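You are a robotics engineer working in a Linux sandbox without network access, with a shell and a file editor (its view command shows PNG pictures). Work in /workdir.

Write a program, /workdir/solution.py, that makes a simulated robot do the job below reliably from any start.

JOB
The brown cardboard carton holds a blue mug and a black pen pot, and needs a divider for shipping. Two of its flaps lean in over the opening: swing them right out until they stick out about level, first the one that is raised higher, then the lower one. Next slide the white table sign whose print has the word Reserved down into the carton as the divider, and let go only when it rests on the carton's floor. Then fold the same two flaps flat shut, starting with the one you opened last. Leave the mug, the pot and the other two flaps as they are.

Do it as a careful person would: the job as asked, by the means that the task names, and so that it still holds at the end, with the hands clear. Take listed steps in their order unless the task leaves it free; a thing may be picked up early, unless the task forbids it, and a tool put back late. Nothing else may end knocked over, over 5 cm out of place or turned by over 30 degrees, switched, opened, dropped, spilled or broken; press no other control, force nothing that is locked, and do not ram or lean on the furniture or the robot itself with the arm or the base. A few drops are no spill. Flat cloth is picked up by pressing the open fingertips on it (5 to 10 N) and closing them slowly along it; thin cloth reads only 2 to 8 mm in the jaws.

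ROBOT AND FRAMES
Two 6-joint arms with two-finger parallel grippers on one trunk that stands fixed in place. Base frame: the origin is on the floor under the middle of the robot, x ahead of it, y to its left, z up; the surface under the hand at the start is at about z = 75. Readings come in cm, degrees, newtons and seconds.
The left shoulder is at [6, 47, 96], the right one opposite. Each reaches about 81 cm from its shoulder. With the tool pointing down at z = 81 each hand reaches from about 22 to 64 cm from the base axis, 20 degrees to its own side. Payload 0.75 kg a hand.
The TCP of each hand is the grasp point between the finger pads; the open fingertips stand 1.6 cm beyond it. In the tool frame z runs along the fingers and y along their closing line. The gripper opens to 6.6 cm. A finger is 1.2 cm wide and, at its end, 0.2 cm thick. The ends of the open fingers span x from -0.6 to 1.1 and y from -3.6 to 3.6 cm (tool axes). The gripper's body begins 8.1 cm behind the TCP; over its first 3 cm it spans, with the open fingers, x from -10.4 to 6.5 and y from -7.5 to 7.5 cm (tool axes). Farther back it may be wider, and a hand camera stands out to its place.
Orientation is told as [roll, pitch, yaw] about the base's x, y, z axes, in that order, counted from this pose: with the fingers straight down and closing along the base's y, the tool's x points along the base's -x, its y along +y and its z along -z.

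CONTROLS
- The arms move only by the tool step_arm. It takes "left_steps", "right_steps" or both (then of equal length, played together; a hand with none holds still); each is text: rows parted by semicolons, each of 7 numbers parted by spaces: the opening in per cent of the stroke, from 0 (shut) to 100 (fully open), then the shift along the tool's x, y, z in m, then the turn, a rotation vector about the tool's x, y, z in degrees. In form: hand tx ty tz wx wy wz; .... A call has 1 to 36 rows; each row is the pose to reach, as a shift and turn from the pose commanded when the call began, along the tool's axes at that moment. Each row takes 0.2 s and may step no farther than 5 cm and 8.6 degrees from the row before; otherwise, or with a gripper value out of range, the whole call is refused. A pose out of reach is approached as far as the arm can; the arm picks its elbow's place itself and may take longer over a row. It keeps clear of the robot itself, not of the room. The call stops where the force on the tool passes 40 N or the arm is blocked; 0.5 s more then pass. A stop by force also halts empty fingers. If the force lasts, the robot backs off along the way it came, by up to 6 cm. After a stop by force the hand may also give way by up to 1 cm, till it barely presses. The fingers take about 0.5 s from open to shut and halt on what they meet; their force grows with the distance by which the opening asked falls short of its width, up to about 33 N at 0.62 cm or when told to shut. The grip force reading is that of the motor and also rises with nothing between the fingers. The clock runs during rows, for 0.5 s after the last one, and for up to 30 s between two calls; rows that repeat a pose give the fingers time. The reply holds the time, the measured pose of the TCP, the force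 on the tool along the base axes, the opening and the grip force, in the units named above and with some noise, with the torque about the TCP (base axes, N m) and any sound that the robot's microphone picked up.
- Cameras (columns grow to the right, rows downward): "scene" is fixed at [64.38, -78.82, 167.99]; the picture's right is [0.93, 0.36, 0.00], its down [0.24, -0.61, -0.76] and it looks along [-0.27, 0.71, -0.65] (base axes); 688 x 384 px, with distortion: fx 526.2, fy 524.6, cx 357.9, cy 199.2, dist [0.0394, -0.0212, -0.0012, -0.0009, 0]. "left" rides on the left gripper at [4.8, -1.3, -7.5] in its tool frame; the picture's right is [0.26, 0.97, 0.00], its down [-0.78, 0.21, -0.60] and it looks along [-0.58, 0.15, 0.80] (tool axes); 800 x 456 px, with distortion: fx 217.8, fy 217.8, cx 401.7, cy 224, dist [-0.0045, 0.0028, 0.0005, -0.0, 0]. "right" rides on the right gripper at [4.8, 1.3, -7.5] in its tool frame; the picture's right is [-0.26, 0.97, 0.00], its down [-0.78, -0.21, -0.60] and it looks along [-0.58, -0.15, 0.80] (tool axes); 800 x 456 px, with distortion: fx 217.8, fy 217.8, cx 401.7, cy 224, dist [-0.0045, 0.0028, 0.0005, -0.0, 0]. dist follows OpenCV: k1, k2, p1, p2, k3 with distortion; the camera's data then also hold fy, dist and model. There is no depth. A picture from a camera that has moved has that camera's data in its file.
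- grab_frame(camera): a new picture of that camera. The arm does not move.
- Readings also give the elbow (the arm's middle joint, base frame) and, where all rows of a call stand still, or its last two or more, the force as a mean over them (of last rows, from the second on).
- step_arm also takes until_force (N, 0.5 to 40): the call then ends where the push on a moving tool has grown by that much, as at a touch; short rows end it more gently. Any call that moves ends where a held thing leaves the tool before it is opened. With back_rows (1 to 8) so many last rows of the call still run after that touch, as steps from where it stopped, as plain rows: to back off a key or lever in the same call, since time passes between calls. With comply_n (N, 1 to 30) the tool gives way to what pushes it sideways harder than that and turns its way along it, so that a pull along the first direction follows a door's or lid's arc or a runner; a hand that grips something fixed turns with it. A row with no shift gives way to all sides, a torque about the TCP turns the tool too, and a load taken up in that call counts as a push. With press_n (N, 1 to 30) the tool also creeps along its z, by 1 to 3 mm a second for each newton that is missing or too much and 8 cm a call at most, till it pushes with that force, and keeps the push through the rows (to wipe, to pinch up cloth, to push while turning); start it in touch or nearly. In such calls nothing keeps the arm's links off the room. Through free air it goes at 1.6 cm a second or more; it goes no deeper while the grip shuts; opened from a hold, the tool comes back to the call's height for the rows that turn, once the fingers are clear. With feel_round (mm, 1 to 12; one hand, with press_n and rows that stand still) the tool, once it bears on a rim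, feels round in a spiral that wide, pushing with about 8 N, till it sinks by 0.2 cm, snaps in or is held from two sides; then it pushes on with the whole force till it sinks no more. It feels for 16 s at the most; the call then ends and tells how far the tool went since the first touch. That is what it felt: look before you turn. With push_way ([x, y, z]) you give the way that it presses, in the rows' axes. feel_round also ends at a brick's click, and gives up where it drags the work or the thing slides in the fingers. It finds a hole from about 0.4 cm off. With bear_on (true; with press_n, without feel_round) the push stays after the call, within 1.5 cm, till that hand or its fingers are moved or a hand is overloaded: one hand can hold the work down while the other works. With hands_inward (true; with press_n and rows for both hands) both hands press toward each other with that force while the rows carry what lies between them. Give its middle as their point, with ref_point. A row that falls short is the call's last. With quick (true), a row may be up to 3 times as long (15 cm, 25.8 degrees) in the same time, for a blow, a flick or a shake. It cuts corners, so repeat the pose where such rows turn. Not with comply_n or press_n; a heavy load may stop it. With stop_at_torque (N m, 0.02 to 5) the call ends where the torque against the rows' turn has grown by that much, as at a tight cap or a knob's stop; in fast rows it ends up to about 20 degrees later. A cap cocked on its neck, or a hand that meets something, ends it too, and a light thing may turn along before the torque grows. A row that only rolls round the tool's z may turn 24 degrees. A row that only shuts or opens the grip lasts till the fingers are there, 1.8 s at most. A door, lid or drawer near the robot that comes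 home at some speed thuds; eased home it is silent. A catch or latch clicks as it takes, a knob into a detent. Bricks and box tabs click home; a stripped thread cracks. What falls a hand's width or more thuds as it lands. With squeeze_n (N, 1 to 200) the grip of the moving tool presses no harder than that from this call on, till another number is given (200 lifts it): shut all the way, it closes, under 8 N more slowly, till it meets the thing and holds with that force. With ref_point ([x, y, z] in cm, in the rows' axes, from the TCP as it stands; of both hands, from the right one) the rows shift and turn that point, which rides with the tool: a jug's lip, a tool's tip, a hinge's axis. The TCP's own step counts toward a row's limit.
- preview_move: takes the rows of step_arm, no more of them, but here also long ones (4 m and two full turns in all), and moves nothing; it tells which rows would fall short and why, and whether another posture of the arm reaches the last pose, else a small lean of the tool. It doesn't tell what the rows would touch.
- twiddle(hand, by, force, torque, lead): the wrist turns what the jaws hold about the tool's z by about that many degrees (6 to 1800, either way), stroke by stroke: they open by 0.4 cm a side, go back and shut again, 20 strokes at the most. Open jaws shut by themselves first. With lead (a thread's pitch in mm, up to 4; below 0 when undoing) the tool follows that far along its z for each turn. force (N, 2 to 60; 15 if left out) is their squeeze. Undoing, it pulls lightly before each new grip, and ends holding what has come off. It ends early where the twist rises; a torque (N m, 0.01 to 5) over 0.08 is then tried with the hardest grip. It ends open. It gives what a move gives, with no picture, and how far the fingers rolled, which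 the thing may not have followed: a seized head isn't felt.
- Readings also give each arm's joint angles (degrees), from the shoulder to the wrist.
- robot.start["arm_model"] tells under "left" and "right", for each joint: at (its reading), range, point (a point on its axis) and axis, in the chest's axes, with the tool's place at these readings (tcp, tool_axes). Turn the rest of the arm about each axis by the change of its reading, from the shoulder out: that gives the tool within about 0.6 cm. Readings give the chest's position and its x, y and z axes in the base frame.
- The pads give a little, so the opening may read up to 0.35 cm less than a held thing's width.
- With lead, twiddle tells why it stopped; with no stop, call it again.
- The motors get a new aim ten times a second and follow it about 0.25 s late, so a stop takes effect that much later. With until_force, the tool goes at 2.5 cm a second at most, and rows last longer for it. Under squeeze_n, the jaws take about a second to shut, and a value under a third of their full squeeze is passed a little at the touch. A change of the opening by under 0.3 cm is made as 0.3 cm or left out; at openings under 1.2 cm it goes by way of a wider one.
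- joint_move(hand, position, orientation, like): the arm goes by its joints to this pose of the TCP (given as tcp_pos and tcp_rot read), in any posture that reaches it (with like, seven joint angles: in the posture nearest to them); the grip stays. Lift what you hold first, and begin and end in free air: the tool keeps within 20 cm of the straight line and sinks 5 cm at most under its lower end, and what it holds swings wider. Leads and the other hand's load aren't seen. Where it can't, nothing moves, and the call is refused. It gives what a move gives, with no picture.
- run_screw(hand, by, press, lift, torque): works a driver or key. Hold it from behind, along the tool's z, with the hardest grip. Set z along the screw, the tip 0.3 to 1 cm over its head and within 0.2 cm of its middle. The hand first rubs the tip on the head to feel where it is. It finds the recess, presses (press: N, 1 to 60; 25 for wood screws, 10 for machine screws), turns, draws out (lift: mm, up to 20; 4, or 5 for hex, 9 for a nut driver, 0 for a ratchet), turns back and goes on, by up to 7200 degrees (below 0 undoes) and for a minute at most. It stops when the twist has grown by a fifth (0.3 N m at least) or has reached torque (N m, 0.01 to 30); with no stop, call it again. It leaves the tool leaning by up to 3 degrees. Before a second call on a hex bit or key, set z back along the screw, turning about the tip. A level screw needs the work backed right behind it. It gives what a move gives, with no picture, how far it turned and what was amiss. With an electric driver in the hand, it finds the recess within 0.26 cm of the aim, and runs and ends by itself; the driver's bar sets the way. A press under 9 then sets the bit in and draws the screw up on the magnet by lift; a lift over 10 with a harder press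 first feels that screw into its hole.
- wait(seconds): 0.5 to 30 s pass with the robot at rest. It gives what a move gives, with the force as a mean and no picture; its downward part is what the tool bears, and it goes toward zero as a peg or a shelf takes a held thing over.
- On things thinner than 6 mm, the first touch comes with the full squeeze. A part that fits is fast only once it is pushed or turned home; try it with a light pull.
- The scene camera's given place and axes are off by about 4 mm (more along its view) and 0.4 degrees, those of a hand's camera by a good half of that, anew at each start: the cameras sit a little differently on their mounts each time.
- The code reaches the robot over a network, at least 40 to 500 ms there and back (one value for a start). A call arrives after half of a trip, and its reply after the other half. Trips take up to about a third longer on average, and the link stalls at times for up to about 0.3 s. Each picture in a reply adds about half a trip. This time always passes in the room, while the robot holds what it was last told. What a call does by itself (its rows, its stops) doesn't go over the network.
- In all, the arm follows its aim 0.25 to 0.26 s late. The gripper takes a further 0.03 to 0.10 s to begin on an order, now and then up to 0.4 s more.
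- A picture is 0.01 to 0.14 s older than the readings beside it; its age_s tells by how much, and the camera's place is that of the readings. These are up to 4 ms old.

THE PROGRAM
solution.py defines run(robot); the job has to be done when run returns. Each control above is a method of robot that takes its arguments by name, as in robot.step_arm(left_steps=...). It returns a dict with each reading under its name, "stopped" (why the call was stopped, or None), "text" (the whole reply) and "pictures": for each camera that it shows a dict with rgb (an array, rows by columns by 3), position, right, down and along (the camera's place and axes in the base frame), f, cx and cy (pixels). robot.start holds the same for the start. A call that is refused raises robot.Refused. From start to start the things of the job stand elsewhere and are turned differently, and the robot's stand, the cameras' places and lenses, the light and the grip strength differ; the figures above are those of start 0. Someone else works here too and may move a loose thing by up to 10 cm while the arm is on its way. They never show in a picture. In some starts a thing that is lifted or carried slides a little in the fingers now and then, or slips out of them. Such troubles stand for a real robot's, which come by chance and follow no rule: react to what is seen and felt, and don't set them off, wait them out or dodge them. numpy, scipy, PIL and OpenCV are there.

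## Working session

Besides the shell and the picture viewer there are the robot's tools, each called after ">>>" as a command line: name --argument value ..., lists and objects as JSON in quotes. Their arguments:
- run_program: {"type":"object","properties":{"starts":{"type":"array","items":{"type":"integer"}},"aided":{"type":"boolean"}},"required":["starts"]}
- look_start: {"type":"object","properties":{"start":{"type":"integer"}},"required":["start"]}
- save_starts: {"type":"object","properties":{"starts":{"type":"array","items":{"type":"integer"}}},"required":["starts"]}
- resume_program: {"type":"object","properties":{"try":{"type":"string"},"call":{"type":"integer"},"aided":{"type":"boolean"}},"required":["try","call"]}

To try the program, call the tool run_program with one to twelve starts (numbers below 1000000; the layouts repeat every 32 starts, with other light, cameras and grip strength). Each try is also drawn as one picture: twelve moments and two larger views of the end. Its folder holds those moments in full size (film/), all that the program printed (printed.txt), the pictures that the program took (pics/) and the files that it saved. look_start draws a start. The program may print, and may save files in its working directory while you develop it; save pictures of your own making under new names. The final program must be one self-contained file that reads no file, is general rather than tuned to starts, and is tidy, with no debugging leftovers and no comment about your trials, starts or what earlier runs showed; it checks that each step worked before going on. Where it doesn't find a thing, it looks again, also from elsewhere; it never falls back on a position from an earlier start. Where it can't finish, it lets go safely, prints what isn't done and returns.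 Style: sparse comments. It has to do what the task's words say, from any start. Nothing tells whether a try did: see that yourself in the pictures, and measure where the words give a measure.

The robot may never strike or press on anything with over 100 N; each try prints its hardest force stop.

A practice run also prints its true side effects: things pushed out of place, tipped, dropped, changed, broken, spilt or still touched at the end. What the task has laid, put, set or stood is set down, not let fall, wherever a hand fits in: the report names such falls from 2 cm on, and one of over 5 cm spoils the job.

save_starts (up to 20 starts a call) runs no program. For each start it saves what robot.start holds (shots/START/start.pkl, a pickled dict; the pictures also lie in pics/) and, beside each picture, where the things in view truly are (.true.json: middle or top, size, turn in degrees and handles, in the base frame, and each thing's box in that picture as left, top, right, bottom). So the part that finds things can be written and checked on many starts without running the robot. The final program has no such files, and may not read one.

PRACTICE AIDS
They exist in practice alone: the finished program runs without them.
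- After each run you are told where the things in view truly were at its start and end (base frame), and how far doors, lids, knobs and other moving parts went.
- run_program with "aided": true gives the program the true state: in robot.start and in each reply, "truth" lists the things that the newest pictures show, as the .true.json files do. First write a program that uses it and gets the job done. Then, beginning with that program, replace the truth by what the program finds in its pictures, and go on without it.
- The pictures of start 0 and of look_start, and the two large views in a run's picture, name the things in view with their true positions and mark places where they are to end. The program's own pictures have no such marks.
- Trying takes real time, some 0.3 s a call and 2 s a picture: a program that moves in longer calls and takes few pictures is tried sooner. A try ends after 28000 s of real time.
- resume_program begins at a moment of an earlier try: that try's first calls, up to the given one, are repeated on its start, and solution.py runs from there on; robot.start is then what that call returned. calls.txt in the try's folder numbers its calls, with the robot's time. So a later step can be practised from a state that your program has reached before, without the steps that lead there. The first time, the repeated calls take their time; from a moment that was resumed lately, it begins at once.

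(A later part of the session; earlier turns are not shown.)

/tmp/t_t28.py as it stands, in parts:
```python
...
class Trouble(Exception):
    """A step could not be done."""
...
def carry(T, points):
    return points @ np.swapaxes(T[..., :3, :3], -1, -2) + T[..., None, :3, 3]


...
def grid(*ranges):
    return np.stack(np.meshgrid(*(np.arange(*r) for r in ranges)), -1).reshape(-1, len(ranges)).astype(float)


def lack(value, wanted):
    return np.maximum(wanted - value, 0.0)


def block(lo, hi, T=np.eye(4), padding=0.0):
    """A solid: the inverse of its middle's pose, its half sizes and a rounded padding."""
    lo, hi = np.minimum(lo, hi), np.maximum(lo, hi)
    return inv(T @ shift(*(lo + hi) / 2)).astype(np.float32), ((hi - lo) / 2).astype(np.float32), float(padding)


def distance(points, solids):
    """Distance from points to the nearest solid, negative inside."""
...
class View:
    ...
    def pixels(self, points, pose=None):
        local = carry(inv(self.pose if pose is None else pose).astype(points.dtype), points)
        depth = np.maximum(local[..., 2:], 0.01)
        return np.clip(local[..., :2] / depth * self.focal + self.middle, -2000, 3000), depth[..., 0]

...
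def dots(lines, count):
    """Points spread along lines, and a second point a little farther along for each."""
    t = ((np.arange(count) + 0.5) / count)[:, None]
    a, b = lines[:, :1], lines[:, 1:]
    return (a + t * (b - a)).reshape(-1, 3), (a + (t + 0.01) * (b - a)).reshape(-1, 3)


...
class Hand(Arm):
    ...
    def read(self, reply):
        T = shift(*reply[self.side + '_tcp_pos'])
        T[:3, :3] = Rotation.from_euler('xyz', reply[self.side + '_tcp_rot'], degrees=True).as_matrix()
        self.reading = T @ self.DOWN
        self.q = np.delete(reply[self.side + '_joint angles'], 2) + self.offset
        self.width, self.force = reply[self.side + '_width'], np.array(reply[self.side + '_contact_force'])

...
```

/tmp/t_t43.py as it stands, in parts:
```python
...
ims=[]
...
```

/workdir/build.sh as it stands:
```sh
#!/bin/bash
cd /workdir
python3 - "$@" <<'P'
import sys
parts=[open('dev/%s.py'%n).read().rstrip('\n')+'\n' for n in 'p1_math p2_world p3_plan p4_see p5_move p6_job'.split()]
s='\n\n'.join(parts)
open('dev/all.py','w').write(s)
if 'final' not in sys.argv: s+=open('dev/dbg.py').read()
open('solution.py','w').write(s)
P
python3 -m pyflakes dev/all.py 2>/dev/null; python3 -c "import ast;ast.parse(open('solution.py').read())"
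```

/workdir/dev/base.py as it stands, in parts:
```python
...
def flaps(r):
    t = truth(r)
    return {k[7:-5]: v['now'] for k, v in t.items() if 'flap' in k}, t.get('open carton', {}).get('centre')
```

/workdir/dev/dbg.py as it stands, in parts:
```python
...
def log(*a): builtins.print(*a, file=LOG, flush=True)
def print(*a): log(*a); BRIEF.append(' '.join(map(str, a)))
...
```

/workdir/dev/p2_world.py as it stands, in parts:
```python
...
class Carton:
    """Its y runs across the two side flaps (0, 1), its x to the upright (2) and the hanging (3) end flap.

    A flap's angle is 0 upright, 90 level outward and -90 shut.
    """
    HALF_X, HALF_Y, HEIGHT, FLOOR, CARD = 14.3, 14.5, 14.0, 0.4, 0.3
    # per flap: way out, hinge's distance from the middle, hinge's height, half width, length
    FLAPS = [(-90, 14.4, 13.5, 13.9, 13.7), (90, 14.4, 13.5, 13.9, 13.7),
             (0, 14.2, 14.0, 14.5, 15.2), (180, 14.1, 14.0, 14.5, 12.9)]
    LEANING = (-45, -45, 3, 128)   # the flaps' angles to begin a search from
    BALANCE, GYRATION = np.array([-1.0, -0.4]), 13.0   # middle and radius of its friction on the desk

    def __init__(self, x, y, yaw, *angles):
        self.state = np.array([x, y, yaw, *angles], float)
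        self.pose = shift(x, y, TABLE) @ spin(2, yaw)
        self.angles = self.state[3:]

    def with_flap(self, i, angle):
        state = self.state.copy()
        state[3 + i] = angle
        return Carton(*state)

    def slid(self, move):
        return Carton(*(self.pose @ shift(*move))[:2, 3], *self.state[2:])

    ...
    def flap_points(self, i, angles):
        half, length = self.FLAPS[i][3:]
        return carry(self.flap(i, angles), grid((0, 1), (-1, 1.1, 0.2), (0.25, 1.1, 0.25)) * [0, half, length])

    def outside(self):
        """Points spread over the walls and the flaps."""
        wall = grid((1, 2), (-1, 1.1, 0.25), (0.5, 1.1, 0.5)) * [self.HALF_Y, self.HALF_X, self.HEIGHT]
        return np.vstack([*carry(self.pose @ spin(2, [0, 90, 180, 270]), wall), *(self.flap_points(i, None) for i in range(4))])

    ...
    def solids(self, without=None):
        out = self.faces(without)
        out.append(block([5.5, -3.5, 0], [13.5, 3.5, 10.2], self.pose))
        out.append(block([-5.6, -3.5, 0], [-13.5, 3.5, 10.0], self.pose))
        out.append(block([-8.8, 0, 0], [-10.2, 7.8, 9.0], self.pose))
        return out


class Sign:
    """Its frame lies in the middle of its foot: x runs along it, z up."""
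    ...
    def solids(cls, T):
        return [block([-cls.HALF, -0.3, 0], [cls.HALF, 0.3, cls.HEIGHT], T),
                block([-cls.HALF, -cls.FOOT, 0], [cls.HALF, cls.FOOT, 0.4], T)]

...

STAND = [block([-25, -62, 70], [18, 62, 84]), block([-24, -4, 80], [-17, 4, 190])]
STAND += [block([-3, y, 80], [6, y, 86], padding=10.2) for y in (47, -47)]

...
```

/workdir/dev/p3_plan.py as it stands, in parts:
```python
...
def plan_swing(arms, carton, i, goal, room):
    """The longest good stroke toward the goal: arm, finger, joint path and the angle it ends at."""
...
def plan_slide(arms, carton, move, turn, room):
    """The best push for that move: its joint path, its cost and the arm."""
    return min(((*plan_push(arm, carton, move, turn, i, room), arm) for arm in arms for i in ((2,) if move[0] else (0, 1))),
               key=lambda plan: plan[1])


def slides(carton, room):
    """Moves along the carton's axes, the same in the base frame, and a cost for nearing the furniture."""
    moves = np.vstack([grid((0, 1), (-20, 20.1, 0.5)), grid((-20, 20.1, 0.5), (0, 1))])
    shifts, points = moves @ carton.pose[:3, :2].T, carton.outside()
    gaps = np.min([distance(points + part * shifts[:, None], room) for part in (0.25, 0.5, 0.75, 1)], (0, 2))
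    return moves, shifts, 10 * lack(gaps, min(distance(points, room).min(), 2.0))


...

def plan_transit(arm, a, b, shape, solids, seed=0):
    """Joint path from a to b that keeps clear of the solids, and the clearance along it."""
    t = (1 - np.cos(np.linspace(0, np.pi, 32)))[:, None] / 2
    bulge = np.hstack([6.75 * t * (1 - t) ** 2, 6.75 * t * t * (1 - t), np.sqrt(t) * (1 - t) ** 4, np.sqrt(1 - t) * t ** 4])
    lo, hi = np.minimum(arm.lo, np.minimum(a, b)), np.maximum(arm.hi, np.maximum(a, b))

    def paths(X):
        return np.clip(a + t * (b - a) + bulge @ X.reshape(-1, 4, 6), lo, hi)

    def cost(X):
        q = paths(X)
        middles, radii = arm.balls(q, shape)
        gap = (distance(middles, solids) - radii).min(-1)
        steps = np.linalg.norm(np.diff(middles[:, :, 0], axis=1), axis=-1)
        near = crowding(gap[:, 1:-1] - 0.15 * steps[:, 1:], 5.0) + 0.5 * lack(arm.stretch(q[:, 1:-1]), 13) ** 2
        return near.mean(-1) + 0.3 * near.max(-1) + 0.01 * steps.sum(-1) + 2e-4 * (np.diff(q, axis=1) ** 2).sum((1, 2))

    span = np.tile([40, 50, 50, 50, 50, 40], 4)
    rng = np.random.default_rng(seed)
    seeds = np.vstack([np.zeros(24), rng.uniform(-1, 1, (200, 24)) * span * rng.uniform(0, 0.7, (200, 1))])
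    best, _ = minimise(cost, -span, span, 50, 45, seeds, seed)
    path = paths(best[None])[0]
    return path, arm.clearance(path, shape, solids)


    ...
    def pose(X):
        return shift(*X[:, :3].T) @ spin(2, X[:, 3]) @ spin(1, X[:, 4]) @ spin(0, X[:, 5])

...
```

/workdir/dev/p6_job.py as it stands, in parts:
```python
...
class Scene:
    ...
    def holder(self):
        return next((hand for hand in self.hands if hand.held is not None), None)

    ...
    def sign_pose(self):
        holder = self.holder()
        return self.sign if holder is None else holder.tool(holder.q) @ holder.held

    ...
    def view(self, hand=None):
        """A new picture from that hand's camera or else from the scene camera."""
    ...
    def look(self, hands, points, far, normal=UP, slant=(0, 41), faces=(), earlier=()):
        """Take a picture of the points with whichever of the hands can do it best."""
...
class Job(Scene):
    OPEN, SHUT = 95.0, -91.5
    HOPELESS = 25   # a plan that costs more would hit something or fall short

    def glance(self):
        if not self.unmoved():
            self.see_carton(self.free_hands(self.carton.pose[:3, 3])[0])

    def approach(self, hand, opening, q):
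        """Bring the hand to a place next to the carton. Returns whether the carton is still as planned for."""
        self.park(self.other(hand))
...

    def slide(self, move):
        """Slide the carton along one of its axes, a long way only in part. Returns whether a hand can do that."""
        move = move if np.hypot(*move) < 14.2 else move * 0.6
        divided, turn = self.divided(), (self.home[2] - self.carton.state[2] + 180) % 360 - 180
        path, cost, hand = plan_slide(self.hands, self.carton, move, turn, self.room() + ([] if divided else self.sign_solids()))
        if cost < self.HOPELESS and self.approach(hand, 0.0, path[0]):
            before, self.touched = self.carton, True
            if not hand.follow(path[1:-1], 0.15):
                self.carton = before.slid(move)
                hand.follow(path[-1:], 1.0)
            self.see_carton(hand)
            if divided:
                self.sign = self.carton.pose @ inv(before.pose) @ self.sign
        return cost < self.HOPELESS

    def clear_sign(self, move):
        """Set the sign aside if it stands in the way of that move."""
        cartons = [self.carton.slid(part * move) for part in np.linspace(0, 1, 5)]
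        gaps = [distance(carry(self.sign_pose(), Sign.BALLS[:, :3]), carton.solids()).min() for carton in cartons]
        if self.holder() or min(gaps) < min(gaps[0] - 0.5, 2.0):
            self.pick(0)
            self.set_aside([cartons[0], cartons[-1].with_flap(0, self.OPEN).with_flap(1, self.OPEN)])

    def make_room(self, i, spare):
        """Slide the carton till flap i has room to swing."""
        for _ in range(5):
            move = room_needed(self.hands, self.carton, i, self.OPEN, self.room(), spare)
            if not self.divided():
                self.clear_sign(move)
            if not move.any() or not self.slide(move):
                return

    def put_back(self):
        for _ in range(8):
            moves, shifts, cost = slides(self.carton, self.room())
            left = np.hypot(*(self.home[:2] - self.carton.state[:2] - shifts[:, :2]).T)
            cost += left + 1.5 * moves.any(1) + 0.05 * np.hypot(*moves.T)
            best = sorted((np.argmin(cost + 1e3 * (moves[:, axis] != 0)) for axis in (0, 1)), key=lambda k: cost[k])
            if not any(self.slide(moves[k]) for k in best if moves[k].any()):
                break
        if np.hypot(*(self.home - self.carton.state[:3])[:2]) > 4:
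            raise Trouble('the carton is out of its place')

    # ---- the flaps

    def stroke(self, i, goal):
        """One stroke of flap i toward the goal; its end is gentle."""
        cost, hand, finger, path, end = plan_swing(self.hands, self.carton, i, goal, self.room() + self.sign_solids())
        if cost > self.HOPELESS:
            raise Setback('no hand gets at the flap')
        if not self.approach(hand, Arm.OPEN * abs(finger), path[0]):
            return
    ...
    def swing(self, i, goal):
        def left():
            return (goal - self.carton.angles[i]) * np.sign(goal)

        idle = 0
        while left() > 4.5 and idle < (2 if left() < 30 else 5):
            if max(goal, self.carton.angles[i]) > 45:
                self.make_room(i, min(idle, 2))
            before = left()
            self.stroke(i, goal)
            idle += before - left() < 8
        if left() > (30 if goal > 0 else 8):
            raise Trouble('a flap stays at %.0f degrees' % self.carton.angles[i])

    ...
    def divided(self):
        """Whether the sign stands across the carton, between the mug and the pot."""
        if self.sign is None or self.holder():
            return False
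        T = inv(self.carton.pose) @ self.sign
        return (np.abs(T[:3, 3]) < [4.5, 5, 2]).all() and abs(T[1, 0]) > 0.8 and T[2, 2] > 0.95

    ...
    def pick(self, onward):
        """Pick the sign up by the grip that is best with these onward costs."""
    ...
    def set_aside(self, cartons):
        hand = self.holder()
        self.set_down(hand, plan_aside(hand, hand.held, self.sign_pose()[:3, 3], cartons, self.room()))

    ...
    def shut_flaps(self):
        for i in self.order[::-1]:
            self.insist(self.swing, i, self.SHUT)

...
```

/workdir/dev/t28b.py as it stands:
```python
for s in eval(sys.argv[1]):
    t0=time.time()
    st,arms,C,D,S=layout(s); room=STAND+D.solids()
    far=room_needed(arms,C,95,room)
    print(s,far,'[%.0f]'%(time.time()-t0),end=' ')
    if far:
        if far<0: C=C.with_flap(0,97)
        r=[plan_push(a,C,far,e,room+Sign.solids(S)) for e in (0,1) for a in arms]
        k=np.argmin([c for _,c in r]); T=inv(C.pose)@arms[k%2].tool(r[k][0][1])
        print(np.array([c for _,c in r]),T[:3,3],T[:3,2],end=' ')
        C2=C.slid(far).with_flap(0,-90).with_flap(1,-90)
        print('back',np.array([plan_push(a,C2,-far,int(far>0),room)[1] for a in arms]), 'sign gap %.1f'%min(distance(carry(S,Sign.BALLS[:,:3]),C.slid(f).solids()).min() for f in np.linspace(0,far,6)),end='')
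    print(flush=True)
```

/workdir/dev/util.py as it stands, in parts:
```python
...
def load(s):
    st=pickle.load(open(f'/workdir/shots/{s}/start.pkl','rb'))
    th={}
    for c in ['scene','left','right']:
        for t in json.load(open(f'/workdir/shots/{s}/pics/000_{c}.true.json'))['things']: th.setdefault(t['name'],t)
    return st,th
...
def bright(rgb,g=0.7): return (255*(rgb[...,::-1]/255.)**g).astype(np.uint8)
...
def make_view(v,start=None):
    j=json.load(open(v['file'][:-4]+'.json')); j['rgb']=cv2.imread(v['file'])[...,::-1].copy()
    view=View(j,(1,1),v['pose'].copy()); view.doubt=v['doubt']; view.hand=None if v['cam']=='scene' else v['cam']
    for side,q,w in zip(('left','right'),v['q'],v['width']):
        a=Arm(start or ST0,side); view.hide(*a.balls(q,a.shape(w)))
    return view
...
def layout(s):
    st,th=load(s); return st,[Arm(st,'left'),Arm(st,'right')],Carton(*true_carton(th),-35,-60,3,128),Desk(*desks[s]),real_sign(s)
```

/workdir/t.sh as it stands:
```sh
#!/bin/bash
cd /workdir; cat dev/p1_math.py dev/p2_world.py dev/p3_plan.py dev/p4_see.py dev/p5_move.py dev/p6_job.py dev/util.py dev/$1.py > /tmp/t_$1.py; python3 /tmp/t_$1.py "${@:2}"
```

```bash
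cd /workdir && cat > dev/t44.py <<'E'
st,arms,C,D,S=layout(24); room=STAND+D.solids()
C=C.slid([0,14]).with_flap(0,98)
for mx in (17.5,19,21):
  for my in (0,-2,-4.5):
    A=C.slid([mx,my]); B=A.with_flap(1,98)
    g=[distance(A.flap_points(k,np.linspace(0,100,12)),room).min() for k in (0,1)]
    print(mx,my,A.state[:2],'gaps',np.array(g),'lift0 %.1f'%plan_swing(arms,A,0,65,room)[0],'lift1 %.1f'%plan_swing(arms,B,1,65,room)[0],flush=True)
E
OMP_NUM_THREADS=1 ./t.sh t44; cat /tmp/a.txt | tail -n +2
```

```text
17.5 0 [ 34.9 -20.9] gaps [3.6 2.1] lift0 1.2 lift1 30.7
17.5 -2 [ 36.9 -20.9] gaps [1.9 2.1] lift0 1.7 lift1 24.0
17.5 -4.5 [ 39.4 -20.9] gaps [-0.2  2.1] lift0 5.6 lift1 3.6
19 0 [ 34.9 -19.4] gaps [4.3 2.1] lift0 0.8 lift1 30.7
19 -2 [ 36.9 -19.4] gaps [2.6 2.1] lift0 2.5 lift1 23.8
19 -4.5 [ 39.4 -19.4] gaps [0.6 2.1] lift0 18.8 lift1 3.5
21 0 [ 34.9 -17.4] gaps [5.3 2.1] lift0 2.1 lift1 30.7
21 -2 [ 36.9 -17.4] gaps [3.7 2.1] lift0 1.5 lift1 23.8
21 -4.5 [ 39.4 -17.4] gaps [2.3 2.1] lift0 3.5 lift1 3.6
11 slide [0.  8.5] right 1.3 tip [-1.  -0.  17.3] | f0 gap 6.4 | f1 gap 2.1 | f1 gap 2.1 | f0 gap 6.4 | back [ 0.  -8.5] right 0.2 left 0.0 37s
13 slide [0.  8.5] right 1.3 tip [-1.   0.1 17.4] | f0 gap -0.6 | f1 gap 2.1 | f1 gap 2.1 | f0 gap -0.6 | back [ 0.  -8.5] left 0.3 left 0.0 30s
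16 f0 gap 10.4 | f1 gap 3.7 | f1 gap 3.7 | f0 gap 10.4 left 0.0 9s
```

```bash
cd /workdir && cat > dev/t44.py <<'E'
st,arms,C,D,S=layout(13); room=STAND+D.solids(); print(C.state,D.pose[:2,3])
moves,shifts,cost=slides(C,room)
for my in (6,8.5,10,11,12,14):
    A=C.slid([0,my]); B=A.with_flap(0,98)
    g=[distance(A.flap_points(k,np.linspace(0,100,12)),room).min() for k in (0,1)]
    print(my,A.state[:2],'gaps',np.array(g),'slide %.1f'%cost[np.abs(moves-[0,my]).sum(1).argmin()],'lift0 %.1f'%plan_swing(arms,B,0,65,room)[0],'lift1 %.1f'%plan_swing(arms,B.with_flap(1,98),1,65,room)[0],flush=True)
E
OMP_NUM_THREADS=1 ./t.sh t44; cat /tmp/a.txt | tail -n +5
```

```text
[ 49.6 -17.9  71.7 -35.  -60.    3.  128. ] [ 74.7 -31.3]
6 [ 43.9 -16. ] gaps [-2.   2.1] slide 0.0 lift0 1.4 lift1 0.7
8.5 [ 41.5 -15.2] gaps [-0.6  2.1] slide 0.0 lift0 0.8 lift1 0.7
10 [ 40.1 -14.8] gaps [-0.   2.1] slide 12.8 lift0 0.7 lift1 0.7
11 [ 39.2 -14.4] gaps [1.  2.1] slide 22.3 lift0 0.7 lift1 0.8
12 [ 38.2 -14.1] gaps [1.9 2.1] slide 31.8 lift0 0.7 lift1 1.1
14 [ 36.3 -13.5] gaps [3.9 2.1] slide 49.4 lift0 0.7 lift1 1.4
20 slide [ 0. 10.] right 1.3 tip [-1.  -0.  17.3] | f0 gap 2.2 | f1 gap 2.1 | f1 gap 2.1 | f0 gap 2.2 | back [  0. -10.] left 0.3 left 0.0 21s
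21 f0 gap 2.1 | f1 gap 9.9 | f1 gap 9.9 | f0 gap 2.1 left 0.0 3s
```

```bash
cd /workdir && cat resume.sh && ./resume.sh 015_start14 33 <<'E'
    for side, pts in ((0, [[18, 30, 81], [18, 20, 81], [18, 40, 81]]), (0, [[14, 47, 86], [14, 42, 86], [14, 52, 86]])):
        hand = job.hands[side]
        pts = np.array(pts, float)
        got = []
        for _ in range(2):
            got.append(job.look([hand], pts, 30, np.array([1.0, 0, 0]), (0, 25), (), got))
E
```

```text
#!/bin/bash
# resume.sh RUN N  < code using job
cd /workdir; ./build.sh
python3 - "$1" "$2" "$(cat)" <<'P'
import sys,pickle,textwrap
V,E=pickle.load(open(f'runs/{sys.argv[1]}/log.pkl','rb'))
e=[e for e in E if e['n']==int(sys.argv[2])][-1]
st=pickle.load(open('shots/0/start.pkl','rb'))
for c in st['pictures'].values(): c.pop('rgb')
e['start']=st
open('solution.py','a').write('''
EV = pickle.loads(%r)
def _run(robot):
    now, robot.start = robot.start, EV['start']
    job = Job(robot); JOB[:] = [job]
    now = robot.wait(seconds=0.5); robot.truth.update(EV['truth'])
    for h in job.hands: h.read(now); h.goal = h.q
    job.carton, job.sign, job.scene, job.home, job.calibrated = Carton(*EV['carton']), EV['sign'], EV['scene'], EV['home'], True
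    job.desk = Desk(*EV['desk'][:2, 3], np.degrees(np.arctan2(EV['desk'][1, 0], EV['desk'][0, 0]))); job.order = [0, 1]
    for h, o, held in zip(job.hands, EV['offsets'], EV['held']):
        h.recalibrate(o); h.held = held; h.opening = 0.0 if h.width < 1 else h.width; h.anchor()
%s
''' % (pickle.dumps(e), textwrap.indent(sys.argv[3], '    ')))
PTraceback (most recent call last):
  File "<stdin>", line 3, in <module>
IndexError: list index out of range
```

```bash
cd /workdir && grep find_sign runs/015_start14/log.txt | cut -c1-30; N=$(grep find_sign runs/015_start14/log.txt | head -1 | awk '{print $1}'); ./resume.sh 015_start14 $N <<'E'
for side, pts in ((0, [[18, 30, 81], [18, 20, 81], [18, 40, 81]]), (0, [[14, 47, 86], [14, 42, 86], [14, 52, 86]])):
    hand = job.hands[side]
    pts = np.array(pts, float)
    got = []
    for _ in range(2):
        got.append(job.look([hand], pts, 30, np.array([1.0, 0, 0]), (0, 25), (), got))
E
echo $N
```

```text
  34  107s find_sign()  C [ 46
34
```

>>> resume_program --try "015_start14" --call 34 --aided true

```text
start 14: the program ran to its end; ended at 130 s after 15 calls; force stops 0; side effects: none; picture: runs/016_start14/film.png
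truly, at the start (base frame, cm): carton near flap middle [56.0, -0.3, 94.0], turned to -35.1 degrees (shut -90.0, open 104.0); carton far flap middle [38.3, -6.4, 91.9], turned to -60.2 degrees (shut -90.0, open 72.0); table sign middle [49.4, 34.6, 80.4], turned 14.0 degrees; carton wall flap middle [41.4, 10.1, 96.6], turned to 3.0 degrees (shut -90.0, open 3.0); open carton middle [46.2, -3.7, 82.0], turned 109.0 degrees; mug middle [47.6, -13.2, 80.1], turned -161.0 degrees; pen pot middle [43.1, 5.3, 80.3], turned 109.0 degrees; carton room flap middle [52.5, -21.8, 85.0], turned to 128.2 degrees (shut -90.0, open 128.0); place card middle [33.9, -39.0, 75.1], turned -85.0 degrees; back leaf of the table 9 card middle [33.9, -39.0, 75.0], turned to -0.0 degrees (shut 0.0, open 180.0)
truly, at the end (base frame, cm): carton near flap middle [56.0, -0.3, 94.0], turned to -35.1 degrees (shut -90.0, open 104.0); carton far flap middle [38.3, -6.4, 91.9], turned to -60.2 degrees (shut -90.0, open 72.0); table sign middle [49.4, 34.6, 80.4], turned 14.0 degrees; carton wall flap middle [41.4, 10.1, 96.6], turned to 3.0 degrees (shut -90.0, open 3.0); pen pot middle [43.1, 5.3, 80.3], turned 109.0 degrees; place card middle [33.9, -56.0, 75.1], turned -92.0 degrees; place card middle [33.9, -39.0, 75.1], turned -85.0 degrees
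truly, parts that move: carton near flap turns from -90 (shut) to 104 (open) degrees: -35.1 at the start, -35.1 to -35.1 on the way, -35.1 at the end; carton far flap turns from -90 (shut) to 72 (open) degrees: -60.2 at the start, -60.2 to -60.2 on the way, -60.2 at the end; carton wall flap turns from -90 (shut) to 3 (open) degrees: 3 at the start, 3 to 3 on the way, 3 at the end; carton room flap turns from -90 (shut) to 128 (open) degrees: 128.2 at the start, 128.2 to 128.2 on the way, 128.2 at the end; back leaf of the table 9 card turns from 0 (shut) to 180 (open) degrees: -0 at the start, -0 to -0 on the way, -0 at the end; right cable flap turns from 0 (shut) to 100 (open) degrees: -0 at the start, -0 to -0 on the way, -0 at the end
 | 15 calls 130 s
```

```bash
cd /workdir && ./build.sh && cat > dev/t45.py <<'E'
V,E=pickle.load(open('runs/016_start14/log.pkl','rb')); pics=sorted(glob.glob('runs/016_start14/pics/*_left.png'))[-4:]; ims=[]
for v,f in zip(V,pics):
    v['file']=f; view=make_view(v); z=2; big=cv2.resize(bright(view.rgb,0.5),None,fx=z,fy=z,interpolation=cv2.INTER_CUBIC)
    L=[[[18,-60,zz],[18,62,zz]] for zz in (75,81,84)]
    P,_=dots(np.array(L,float),60); q,dd=view.pixels(P)
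    for a in q[dd>2]: cv2.circle(big,tuple(int(round((x+0.5)*z)) for x in a),2,(0,0,255),-1)
    for r,zz in((10,84.5),(7,88),(7,91)):
        t=np.radians(np.arange(0,360,10)); q,dd=view.pixels(np.c_[6+r*np.cos(t),47+r*np.sin(t),zz+0*t])
        for a in q[dd>2]: cv2.circle(big,tuple(int(round((x+0.5)*z)) for x in a),1,(0,255,0),-1)
    cv2.putText(big,'%s'%(v['pose'][:3,3].round()),(405,20),0,0.6,(0,255,255),2); ims.append(big[:420,400:1200])
cv2.imwrite('/tmp/m.png',np.vstack([np.hstack(ims[:2]),np.hstack(ims[2:])]))
E
./t.sh t45
```

```text
(no output)
```

View /tmp/m.png

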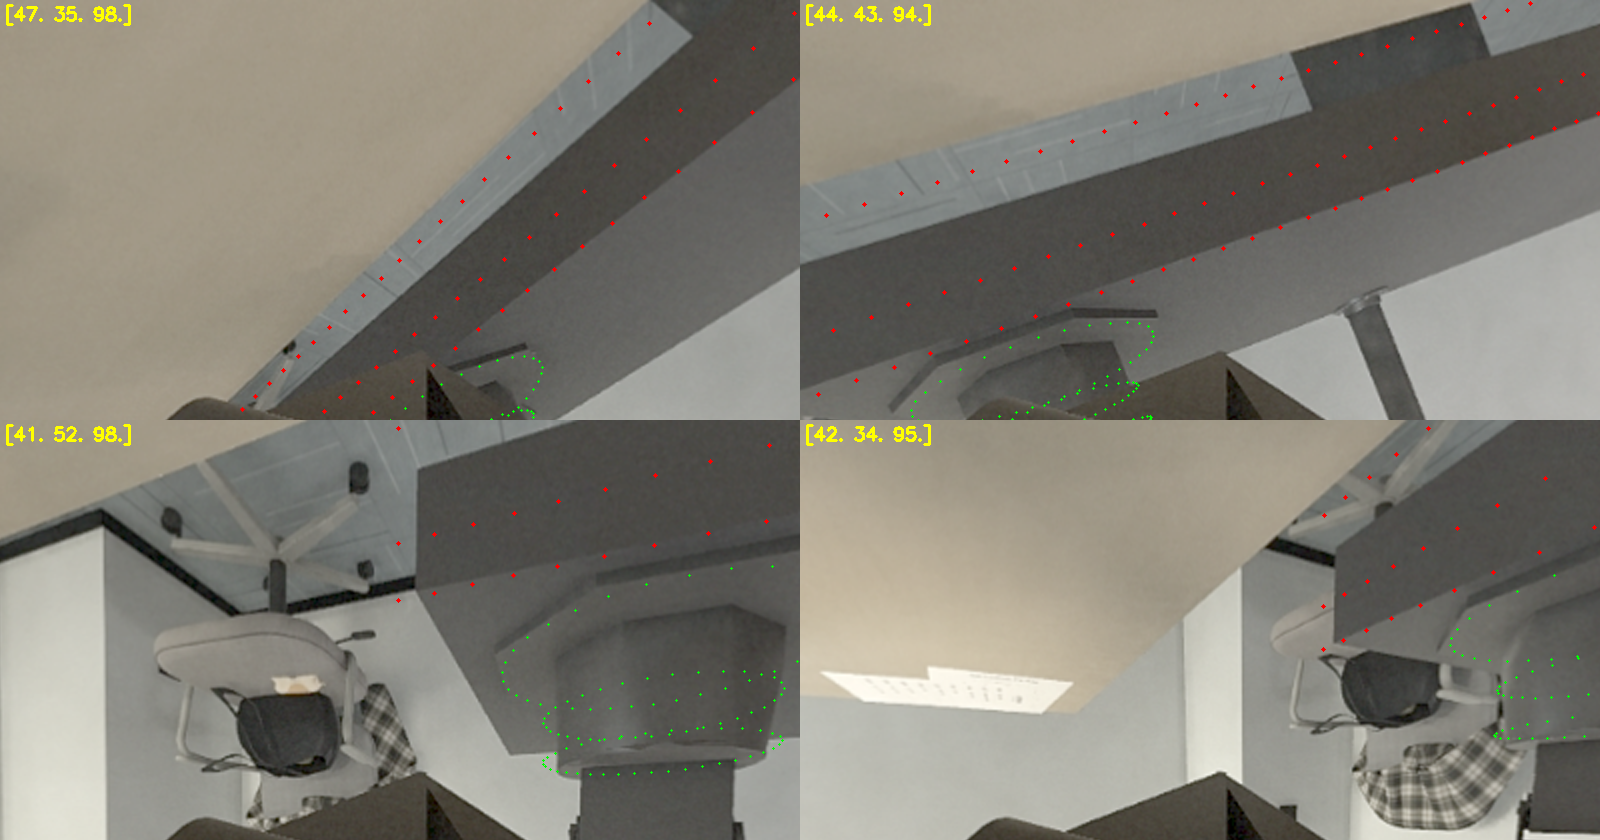

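```bash
cd /workdir && python3 - <<'E'
s=open('dev/p2_world.py').read()
s=s.replace("STAND = [block([-25, -62, 70], [18, 62, 84])","STAND = [block([-25, -62, 78], [18, 62, 84])")
s=s.replace("padding=10.2)","padding=9.7)")
s=s.replace("    BALANCE, GYRATION =","    OPEN, AJAR, SHUT = 95.0, 45.0, -91.5\n    BALANCE, GYRATION =")
open('dev/p2_world.py','w').write(s)

s=open('dev/p3_plan.py').read()
a=s.index("def slides"); b=s.index("def plan_transit")
s=s[:a]+'''def tightness(points, shifts, room, spare=0.0, most=99.0):
    """For each shift, a cost for the points' coming near the furniture; a gap of most is always enough."""
    gaps = distance(points.reshape(-1, 3) + shifts[:, None], room).min(1)
    return 10 * lack(gaps, min(most, 0.8 + spare)) + 0.7 * lack(gaps, min(most, 2.0 + spare))


def slide_costs(carton, starts, ends, room):
    """Costs of sliding the carton from each start to each end, which count from its place in its own axes."""
    points = carton.outside()
    now, far = distance(points, room).min(), np.hypot(*(ends - starts).T)
    near = [tightness(points, (starts + part * (ends - starts)) @ carton.pose[:3, :2].T, room, 0, now) for part in (0.33, 0.67, 1)]
    return (2.0 + 0.1 * far + np.max(near, 0)) * (far > 0)


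def room_needed(arms, carton, flaps, room, spare):
    """The least move after which those flaps swing freely and can be lifted from level.

    It goes along the carton's y and then, with the first flap at least ajar, along its x.
    """
    moves = grid((0, 25, 0.75), (-15, 15.1, 0.75))
    ajar = carton.with_flap(flaps[0], max(Carton.AJAR, carton.angles[flaps[0]]))
    cost = slide_costs(carton, 0 * moves, moves * [0, 1], room) + slide_costs(ajar, moves * [0, 1], moves, room)
    for k, weight in zip(flaps, (1.5, 1.0)):
        swept = carton.flap_points(k, np.linspace(0, max(Carton.OPEN + 5, carton.angles[k]), 12))
        cost += weight * tightness(swept, moves @ carton.pose[:3, :2].T, room, spare)
    found = []
    while len(found) < 8 and (not found or min(found)[0] > cost.min()):
        move = moves[cost.argmin()]
        efforts = [plan_swing(arms, carton.slid(move).with_flap(k, Carton.OPEN + 3), k, 65, room)[0] for k in flaps]
        efforts += [plan_slide(arms, start, leg, 0, room)[1]
                    for start, leg in ((carton, move * [0, 1]), (ajar.slid(move * [0, 1]), move * [1, 0])) if leg.any()]
        found.append((cost.min() + lack(6, np.array(efforts)).sum(), *move))
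        cost[np.hypot(*((moves - move) / [6, 2.5]).T) < 1] = np.inf
    return np.array(min(found)[1:])


def ways_home(carton, home, room):
    """The moves along the carton's x and y that bring it nearer to that place, the x move first."""
    for axis in np.eye(2):
        moves = np.outer(np.arange(-25, 25.1, 0.5), axis)
        left = np.hypot(*((home[:2] - carton.state[:2]) @ carton.pose[:2, :2] - moves).T @ np.eye(len(moves)) * axis[:, None])
        best = moves[np.argmin(left + slide_costs(carton, 0 * moves, moves, room))]
        if best.any():
            yield best


'''.replace("left = np.hypot(*((home[:2] - carton.state[:2]) @ carton.pose[:2, :2] - moves).T @ np.eye(len(moves)) * axis[:, None])","left = np.abs(((home[:2] - carton.state[:2]) @ carton.pose[:2, :2] - moves) @ axis)")+s[b:]
open('dev/p3_plan.py','w').write(s)

s=open('dev/p6_job.py').read()
s=s.replace("    OPEN, SHUT = 95.0, -91.5\n","").replace("self.OPEN","Carton.OPEN").replace("self.SHUT","Carton.SHUT")
a=s.index("    def clear_sign"); b=s.index("    # ---- the flaps")
s=s[:a]+'''    def clear_sign(self, move):
        """Set the sign aside if it stands in the way of that move."""
        cartons = [self.carton.slid(move * part) for part in ([0, 0], [0, 0.5], [0, 1], [0.5, 1], [1, 1])]
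        gaps = [distance(carry(self.sign_pose(), Sign.BALLS[:, :3]), carton.solids()).min() for carton in cartons]
        if self.holder() or min(gaps) < min(gaps[0] - 0.5, 2.0):
            self.pick(0)
            self.set_aside(cartons[::2] + [cartons[-1].with_flap(0, Carton.OPEN).with_flap(1, Carton.OPEN)])

    def make_room(self, flaps, spare):
        """Slide the carton till those flaps have room to swing."""
        for _ in range(7):
            move = room_needed(self.hands, self.carton, flaps, self.room(), spare)
            if not self.divided():
                self.clear_sign(move)
            leg = move * [0, 1] if move[1] else move
            if leg[0] and self.carton.angles[:2].max() < Carton.AJAR - 20:
                self.stroke(flaps[0], Carton.AJAR)
            elif not leg.any() or not self.slide(leg):
                return

    def put_back(self):
        for _ in range(8):
            if not any(self.slide(move) for move in ways_home(self.carton, self.home, self.room())):
                break
        if np.hypot(*(self.home - self.carton.state[:3])[:2]) > 4:
            raise Trouble('the carton is out of its place')

'''+s[b:]
s=s.replace('''            if max(goal, self.carton.angles[i]) > 45:
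                self.make_room(i, min(idle, 2))
''','''            flaps = [k for k in (i, 1 - i) if max(goal, self.carton.angles[k]) > Carton.AJAR]
            if i in flaps:
                self.make_room(flaps, min(idle, 2))
''')
open('dev/p6_job.py','w').write(s)
E
cat > dev/t28.py <<'E'
def trial(name,arms,C,D):
    room=STAND+D.solids(); out=[]; t0=time.time(); home=C.state[:3]
    for i,goal in ((0,95),(1,95),(1,-90),(0,-90)):
        for _ in range(6):
            m=room_needed(arms,C,[k for k in (i,1-i) if max(goal,C.angles[k])>45],room,0)
            m=m*[0,1] if m[1] else m
            if m[0] and C.angles[:2].max()<25: C=C.with_flap(i,47); out.append('ajar'); continue
            if not m.any(): break
            m=m if np.hypot(*m)<14.2 else m*0.6
            p,c,a=plan_slide(arms,C,m,0,room)
            out.append('slide %s %s %.1f'%(m,a.side[0],c))
            if c>25: break
            C=C.slid(m)
        gap=distance(C.flap_points(i,np.linspace(0,100,12)),room).min()
        C=C.with_flap(i,goal+3 if goal>0 else goal); out.append('f%d gap %.1f'%(i,gap))
    for _ in range(6):
        for m in ways_home(C,home,room):
            m=m if np.hypot(*m)<14.2 else m*0.6
            p,c,a=plan_slide(arms,C,m,0,room); out.append('back %s %s %.1f'%(m,a.side[0],c))
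            if c<25: C=C.slid(m); break
        else: break
    print(name,' | '.join(out),'left %.1f'%np.hypot(*(home-C.state[:3])[:2]),'%.0fs'%(time.time()-t0),flush=True)
for s in eval(sys.argv[1]):
    st,arms,C,D,S=layout(s); trial(s,arms,C,D)
E
cp dev/t28.py dev/t28b.py
(OMP_NUM_THREADS=1 timeout 570 ./t.sh t28b "[24,11,20,21]" > /tmp/a.txt 2>&1 &) ; OMP_NUM_THREADS=1 timeout 560 ./t.sh t28 "[13,17,30,8,10,22]"; cat /tmp/a.txt
```

```text
13 slide [0. 9.] r 1.3 | ajar | slide [10.3  0. ] r 2.3 | slide [0. 3.] r 1.2 | f0 gap 2.2 | f1 gap 2.1 | f1 gap 2.1 | f0 gap 2.2 | back [-4. -0.] l 0.5 | back [ -0. -12.] l 0.3 | back [-6.5 -0. ] l 0.5 left 0.2 106s
17 slide [ 0.  10.5] r 1.3 | ajar | slide [5.2 0. ] r 1.9 | f0 gap 2.2 | f1 gap 2.1 | f1 gap 2.1 | f0 gap 2.2 | back [-5. -0.] l 0.6 | back [ -0.  -10.5] r 0.4 left 0.2 52s
30 slide [ 0. -3.] r 13.7 | f0 gap 1.4 | f1 gap 1.9 | f1 gap 1.9 | f0 gap 1.4 | back [0. 3.] r 0.3 left 0.0 39s
8 slide [  0.  -11.2] r 30.2 | f0 gap 3.1 | slide [  0.  -11.2] r 0.6 | f1 gap 2.4 | f1 gap 2.4 | f0 gap 2.1 | back [ 0. 11.] r 0.0 left 0.3 59s
10 slide [ 0.  12.8] r 1.4 | f0 gap 2.0 | f1 gap 4.7 | f1 gap 4.7 | f0 gap 2.0 | back [ -0.  -12.5] r 0.0 left 0.3 25s
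22 f0 gap 2.1 | f1 gap 3.7 | f1 gap 3.7 | f0 gap 2.1 left 0.0 15s
24 slide [0.  9.8] r 1.2 | ajar | slide [12.6  0. ] r 1.3 | slide [8.2 0. ] r 2.0 | f0 gap 2.3 | f1 gap 2.1 | slide [6. 0.] r 1.2 | f1 gap 2.1 | f0 gap 5.3 | back [-15.  -0.] l 0.5 | back [-12.  -0.] r 2.2 | back [-0.  -9.5] r 2.3 left 0.3 139s
11 slide [ 0.  10.5] r 1.3 | f0 gap 7.6 | f1 gap 2.1 | f1 gap 2.1 | f0 gap 7.6 | back [ -0.  -10.5] r 0.3 left 0.0 51s
20 slide [ 0.  10.5] r 1.3 | f0 gap 2.6 | f1 gap 2.1 | f1 gap 2.1 | f0 gap 2.6 | back [ -0.  -10.5] r 0.3 left 0.0 24s
21 f0 gap 2.1 | f1 gap 9.9 | f1 gap 9.9 | f0 gap 2.1 left 0.0 6s
```

```bash
cd /workdir && python3 - <<'E'
s=open('dev/p3_plan.py').read()
a=s.index("    found = []\n    while len(found) < 8"); b=s.index("def ways_home")
s=s[:a]+'''    found, opened = [], carton.with_flap(0, Carton.OPEN + 3).with_flap(1, Carton.OPEN + 3)
    while len(found) < 8 and (not found or min(found)[0] > cost.min()):
        move = moves[cost.argmin()]
        efforts = [plan_swing(arms, opened.slid(move), k, 65, room)[0] - 4 * (not move.any()) for k in flaps]
        if move[1]:
            efforts.append(min(plan_slide(arms, start, move * [0, 1], 0, room)[1] for start in (carton, ajar)))
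        if move[0]:
            efforts.append(plan_slide(arms, ajar.slid(move * [0, 1]), move * [1, 0], 0, room)[1])
        found.append((cost.min() + lack(6, np.array(efforts)).sum(), *move))
        cost[np.hypot(*((moves - move) / [6, 2.5]).T) < 1] = np.inf
    return np.array(min(found)[1:])


'''+s[b:]
s=s.replace("    It goes along the carton's y and then, with the first flap at least ajar, along its x.\n","    It goes along the carton's y and then along its x; the first flap may be set ajar to let a hand in.\n")
open('dev/p3_plan.py','w').write(s)
s=open('dev/p6_job.py').read()
s=s.replace('''    def slide(self, move):''','''    def slide(self, move, limit=HOPELESS):''')
s=s.replace("        if cost < self.HOPELESS and self.approach(hand, 0.0, path[0]):","        if cost < limit and self.approach(hand, 0.0, path[0]):").replace("        return cost < self.HOPELESS\n","        return cost < limit\n")
s=s.replace('''            leg = move * [0, 1] if move[1] else move
            if leg[0] and self.carton.angles[:2].max() < Carton.AJAR - 20:
                self.stroke(flaps[0], Carton.AJAR)
            elif not leg.any() or not self.slide(leg):
                return
''','''            leg, ajar = move * [0, 1] if move[1] else move, self.carton.angles[:2].max() > Carton.AJAR - 20
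            if not leg.any():
                return
            if not self.slide(leg, self.HOPELESS if ajar else 6):
                if ajar:
                    return
                self.stroke(flaps[0], Carton.AJAR)
''')
open('dev/p6_job.py','w').write(s)
s=open('dev/t28.py').read()
s=s.replace("            if m[0] and C.angles[:2].max()<25: C=C.with_flap(i,47); out.append('ajar'); continue\n","")
s=s.replace("            out.append('slide %s","            if c>6 and C.angles[:2].max()<25: C=C.with_flap(i,47); out.append('ajar'); continue\n            out.append('slide %s")
open('dev/t28.py','w').write(s); open('dev/t28b.py','w').write(s)
E
./build.sh; (OMP_NUM_THREADS=1 timeout 570 ./t.sh t28b "[24,13]" > /tmp/a.txt 2>&1 &) ; OMP_NUM_THREADS=1 timeout 560 ./t.sh t28 "[30,8,17,11]"; cat /tmp/a.txt
```

```text
30 ajar | slide [ 0. -3.] r 0.5 | f0 gap 1.4 | f1 gap 1.9 | f1 gap 1.9 | f0 gap 1.4 | back [0. 3.] r 0.3 left 0.0 48s
8 ajar | slide [  0.  -11.2] r 0.6 | f0 gap 2.1 | f1 gap 2.4 | f1 gap 2.4 | f0 gap 2.1 | back [ 0. 11.] r 0.0 left 0.3 41s
17 slide [ 0.  10.5] r 1.3 | ajar | slide [5.2 0. ] r 1.9 | f0 gap 2.2 | f1 gap 2.1 | f1 gap 2.1 | f0 gap 2.2 | back [-5. -0.] l 0.6 | back [ -0.  -10.5] r 0.4 left 0.2 54s
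11 slide [ 0.  10.5] r 1.3 | f0 gap 7.6 | f1 gap 2.1 | f1 gap 2.1 | f0 gap 7.6 | back [ -0.  -10.5] r 0.3 left 0.0 78s
24 slide [0.  9.8] r 1.2 | ajar | slide [12.6  0. ] r 1.3 | slide [8.5 0. ] r 1.3 | f0 gap 2.6 | f1 gap 2.1 | f1 gap 2.1 | f0 gap 2.6 | back [-12.6  -0. ] l 0.5 | back [-8.5 -0. ] r 1.3 | back [-0.  -9.5] r 2.2 left 0.3 149s
```

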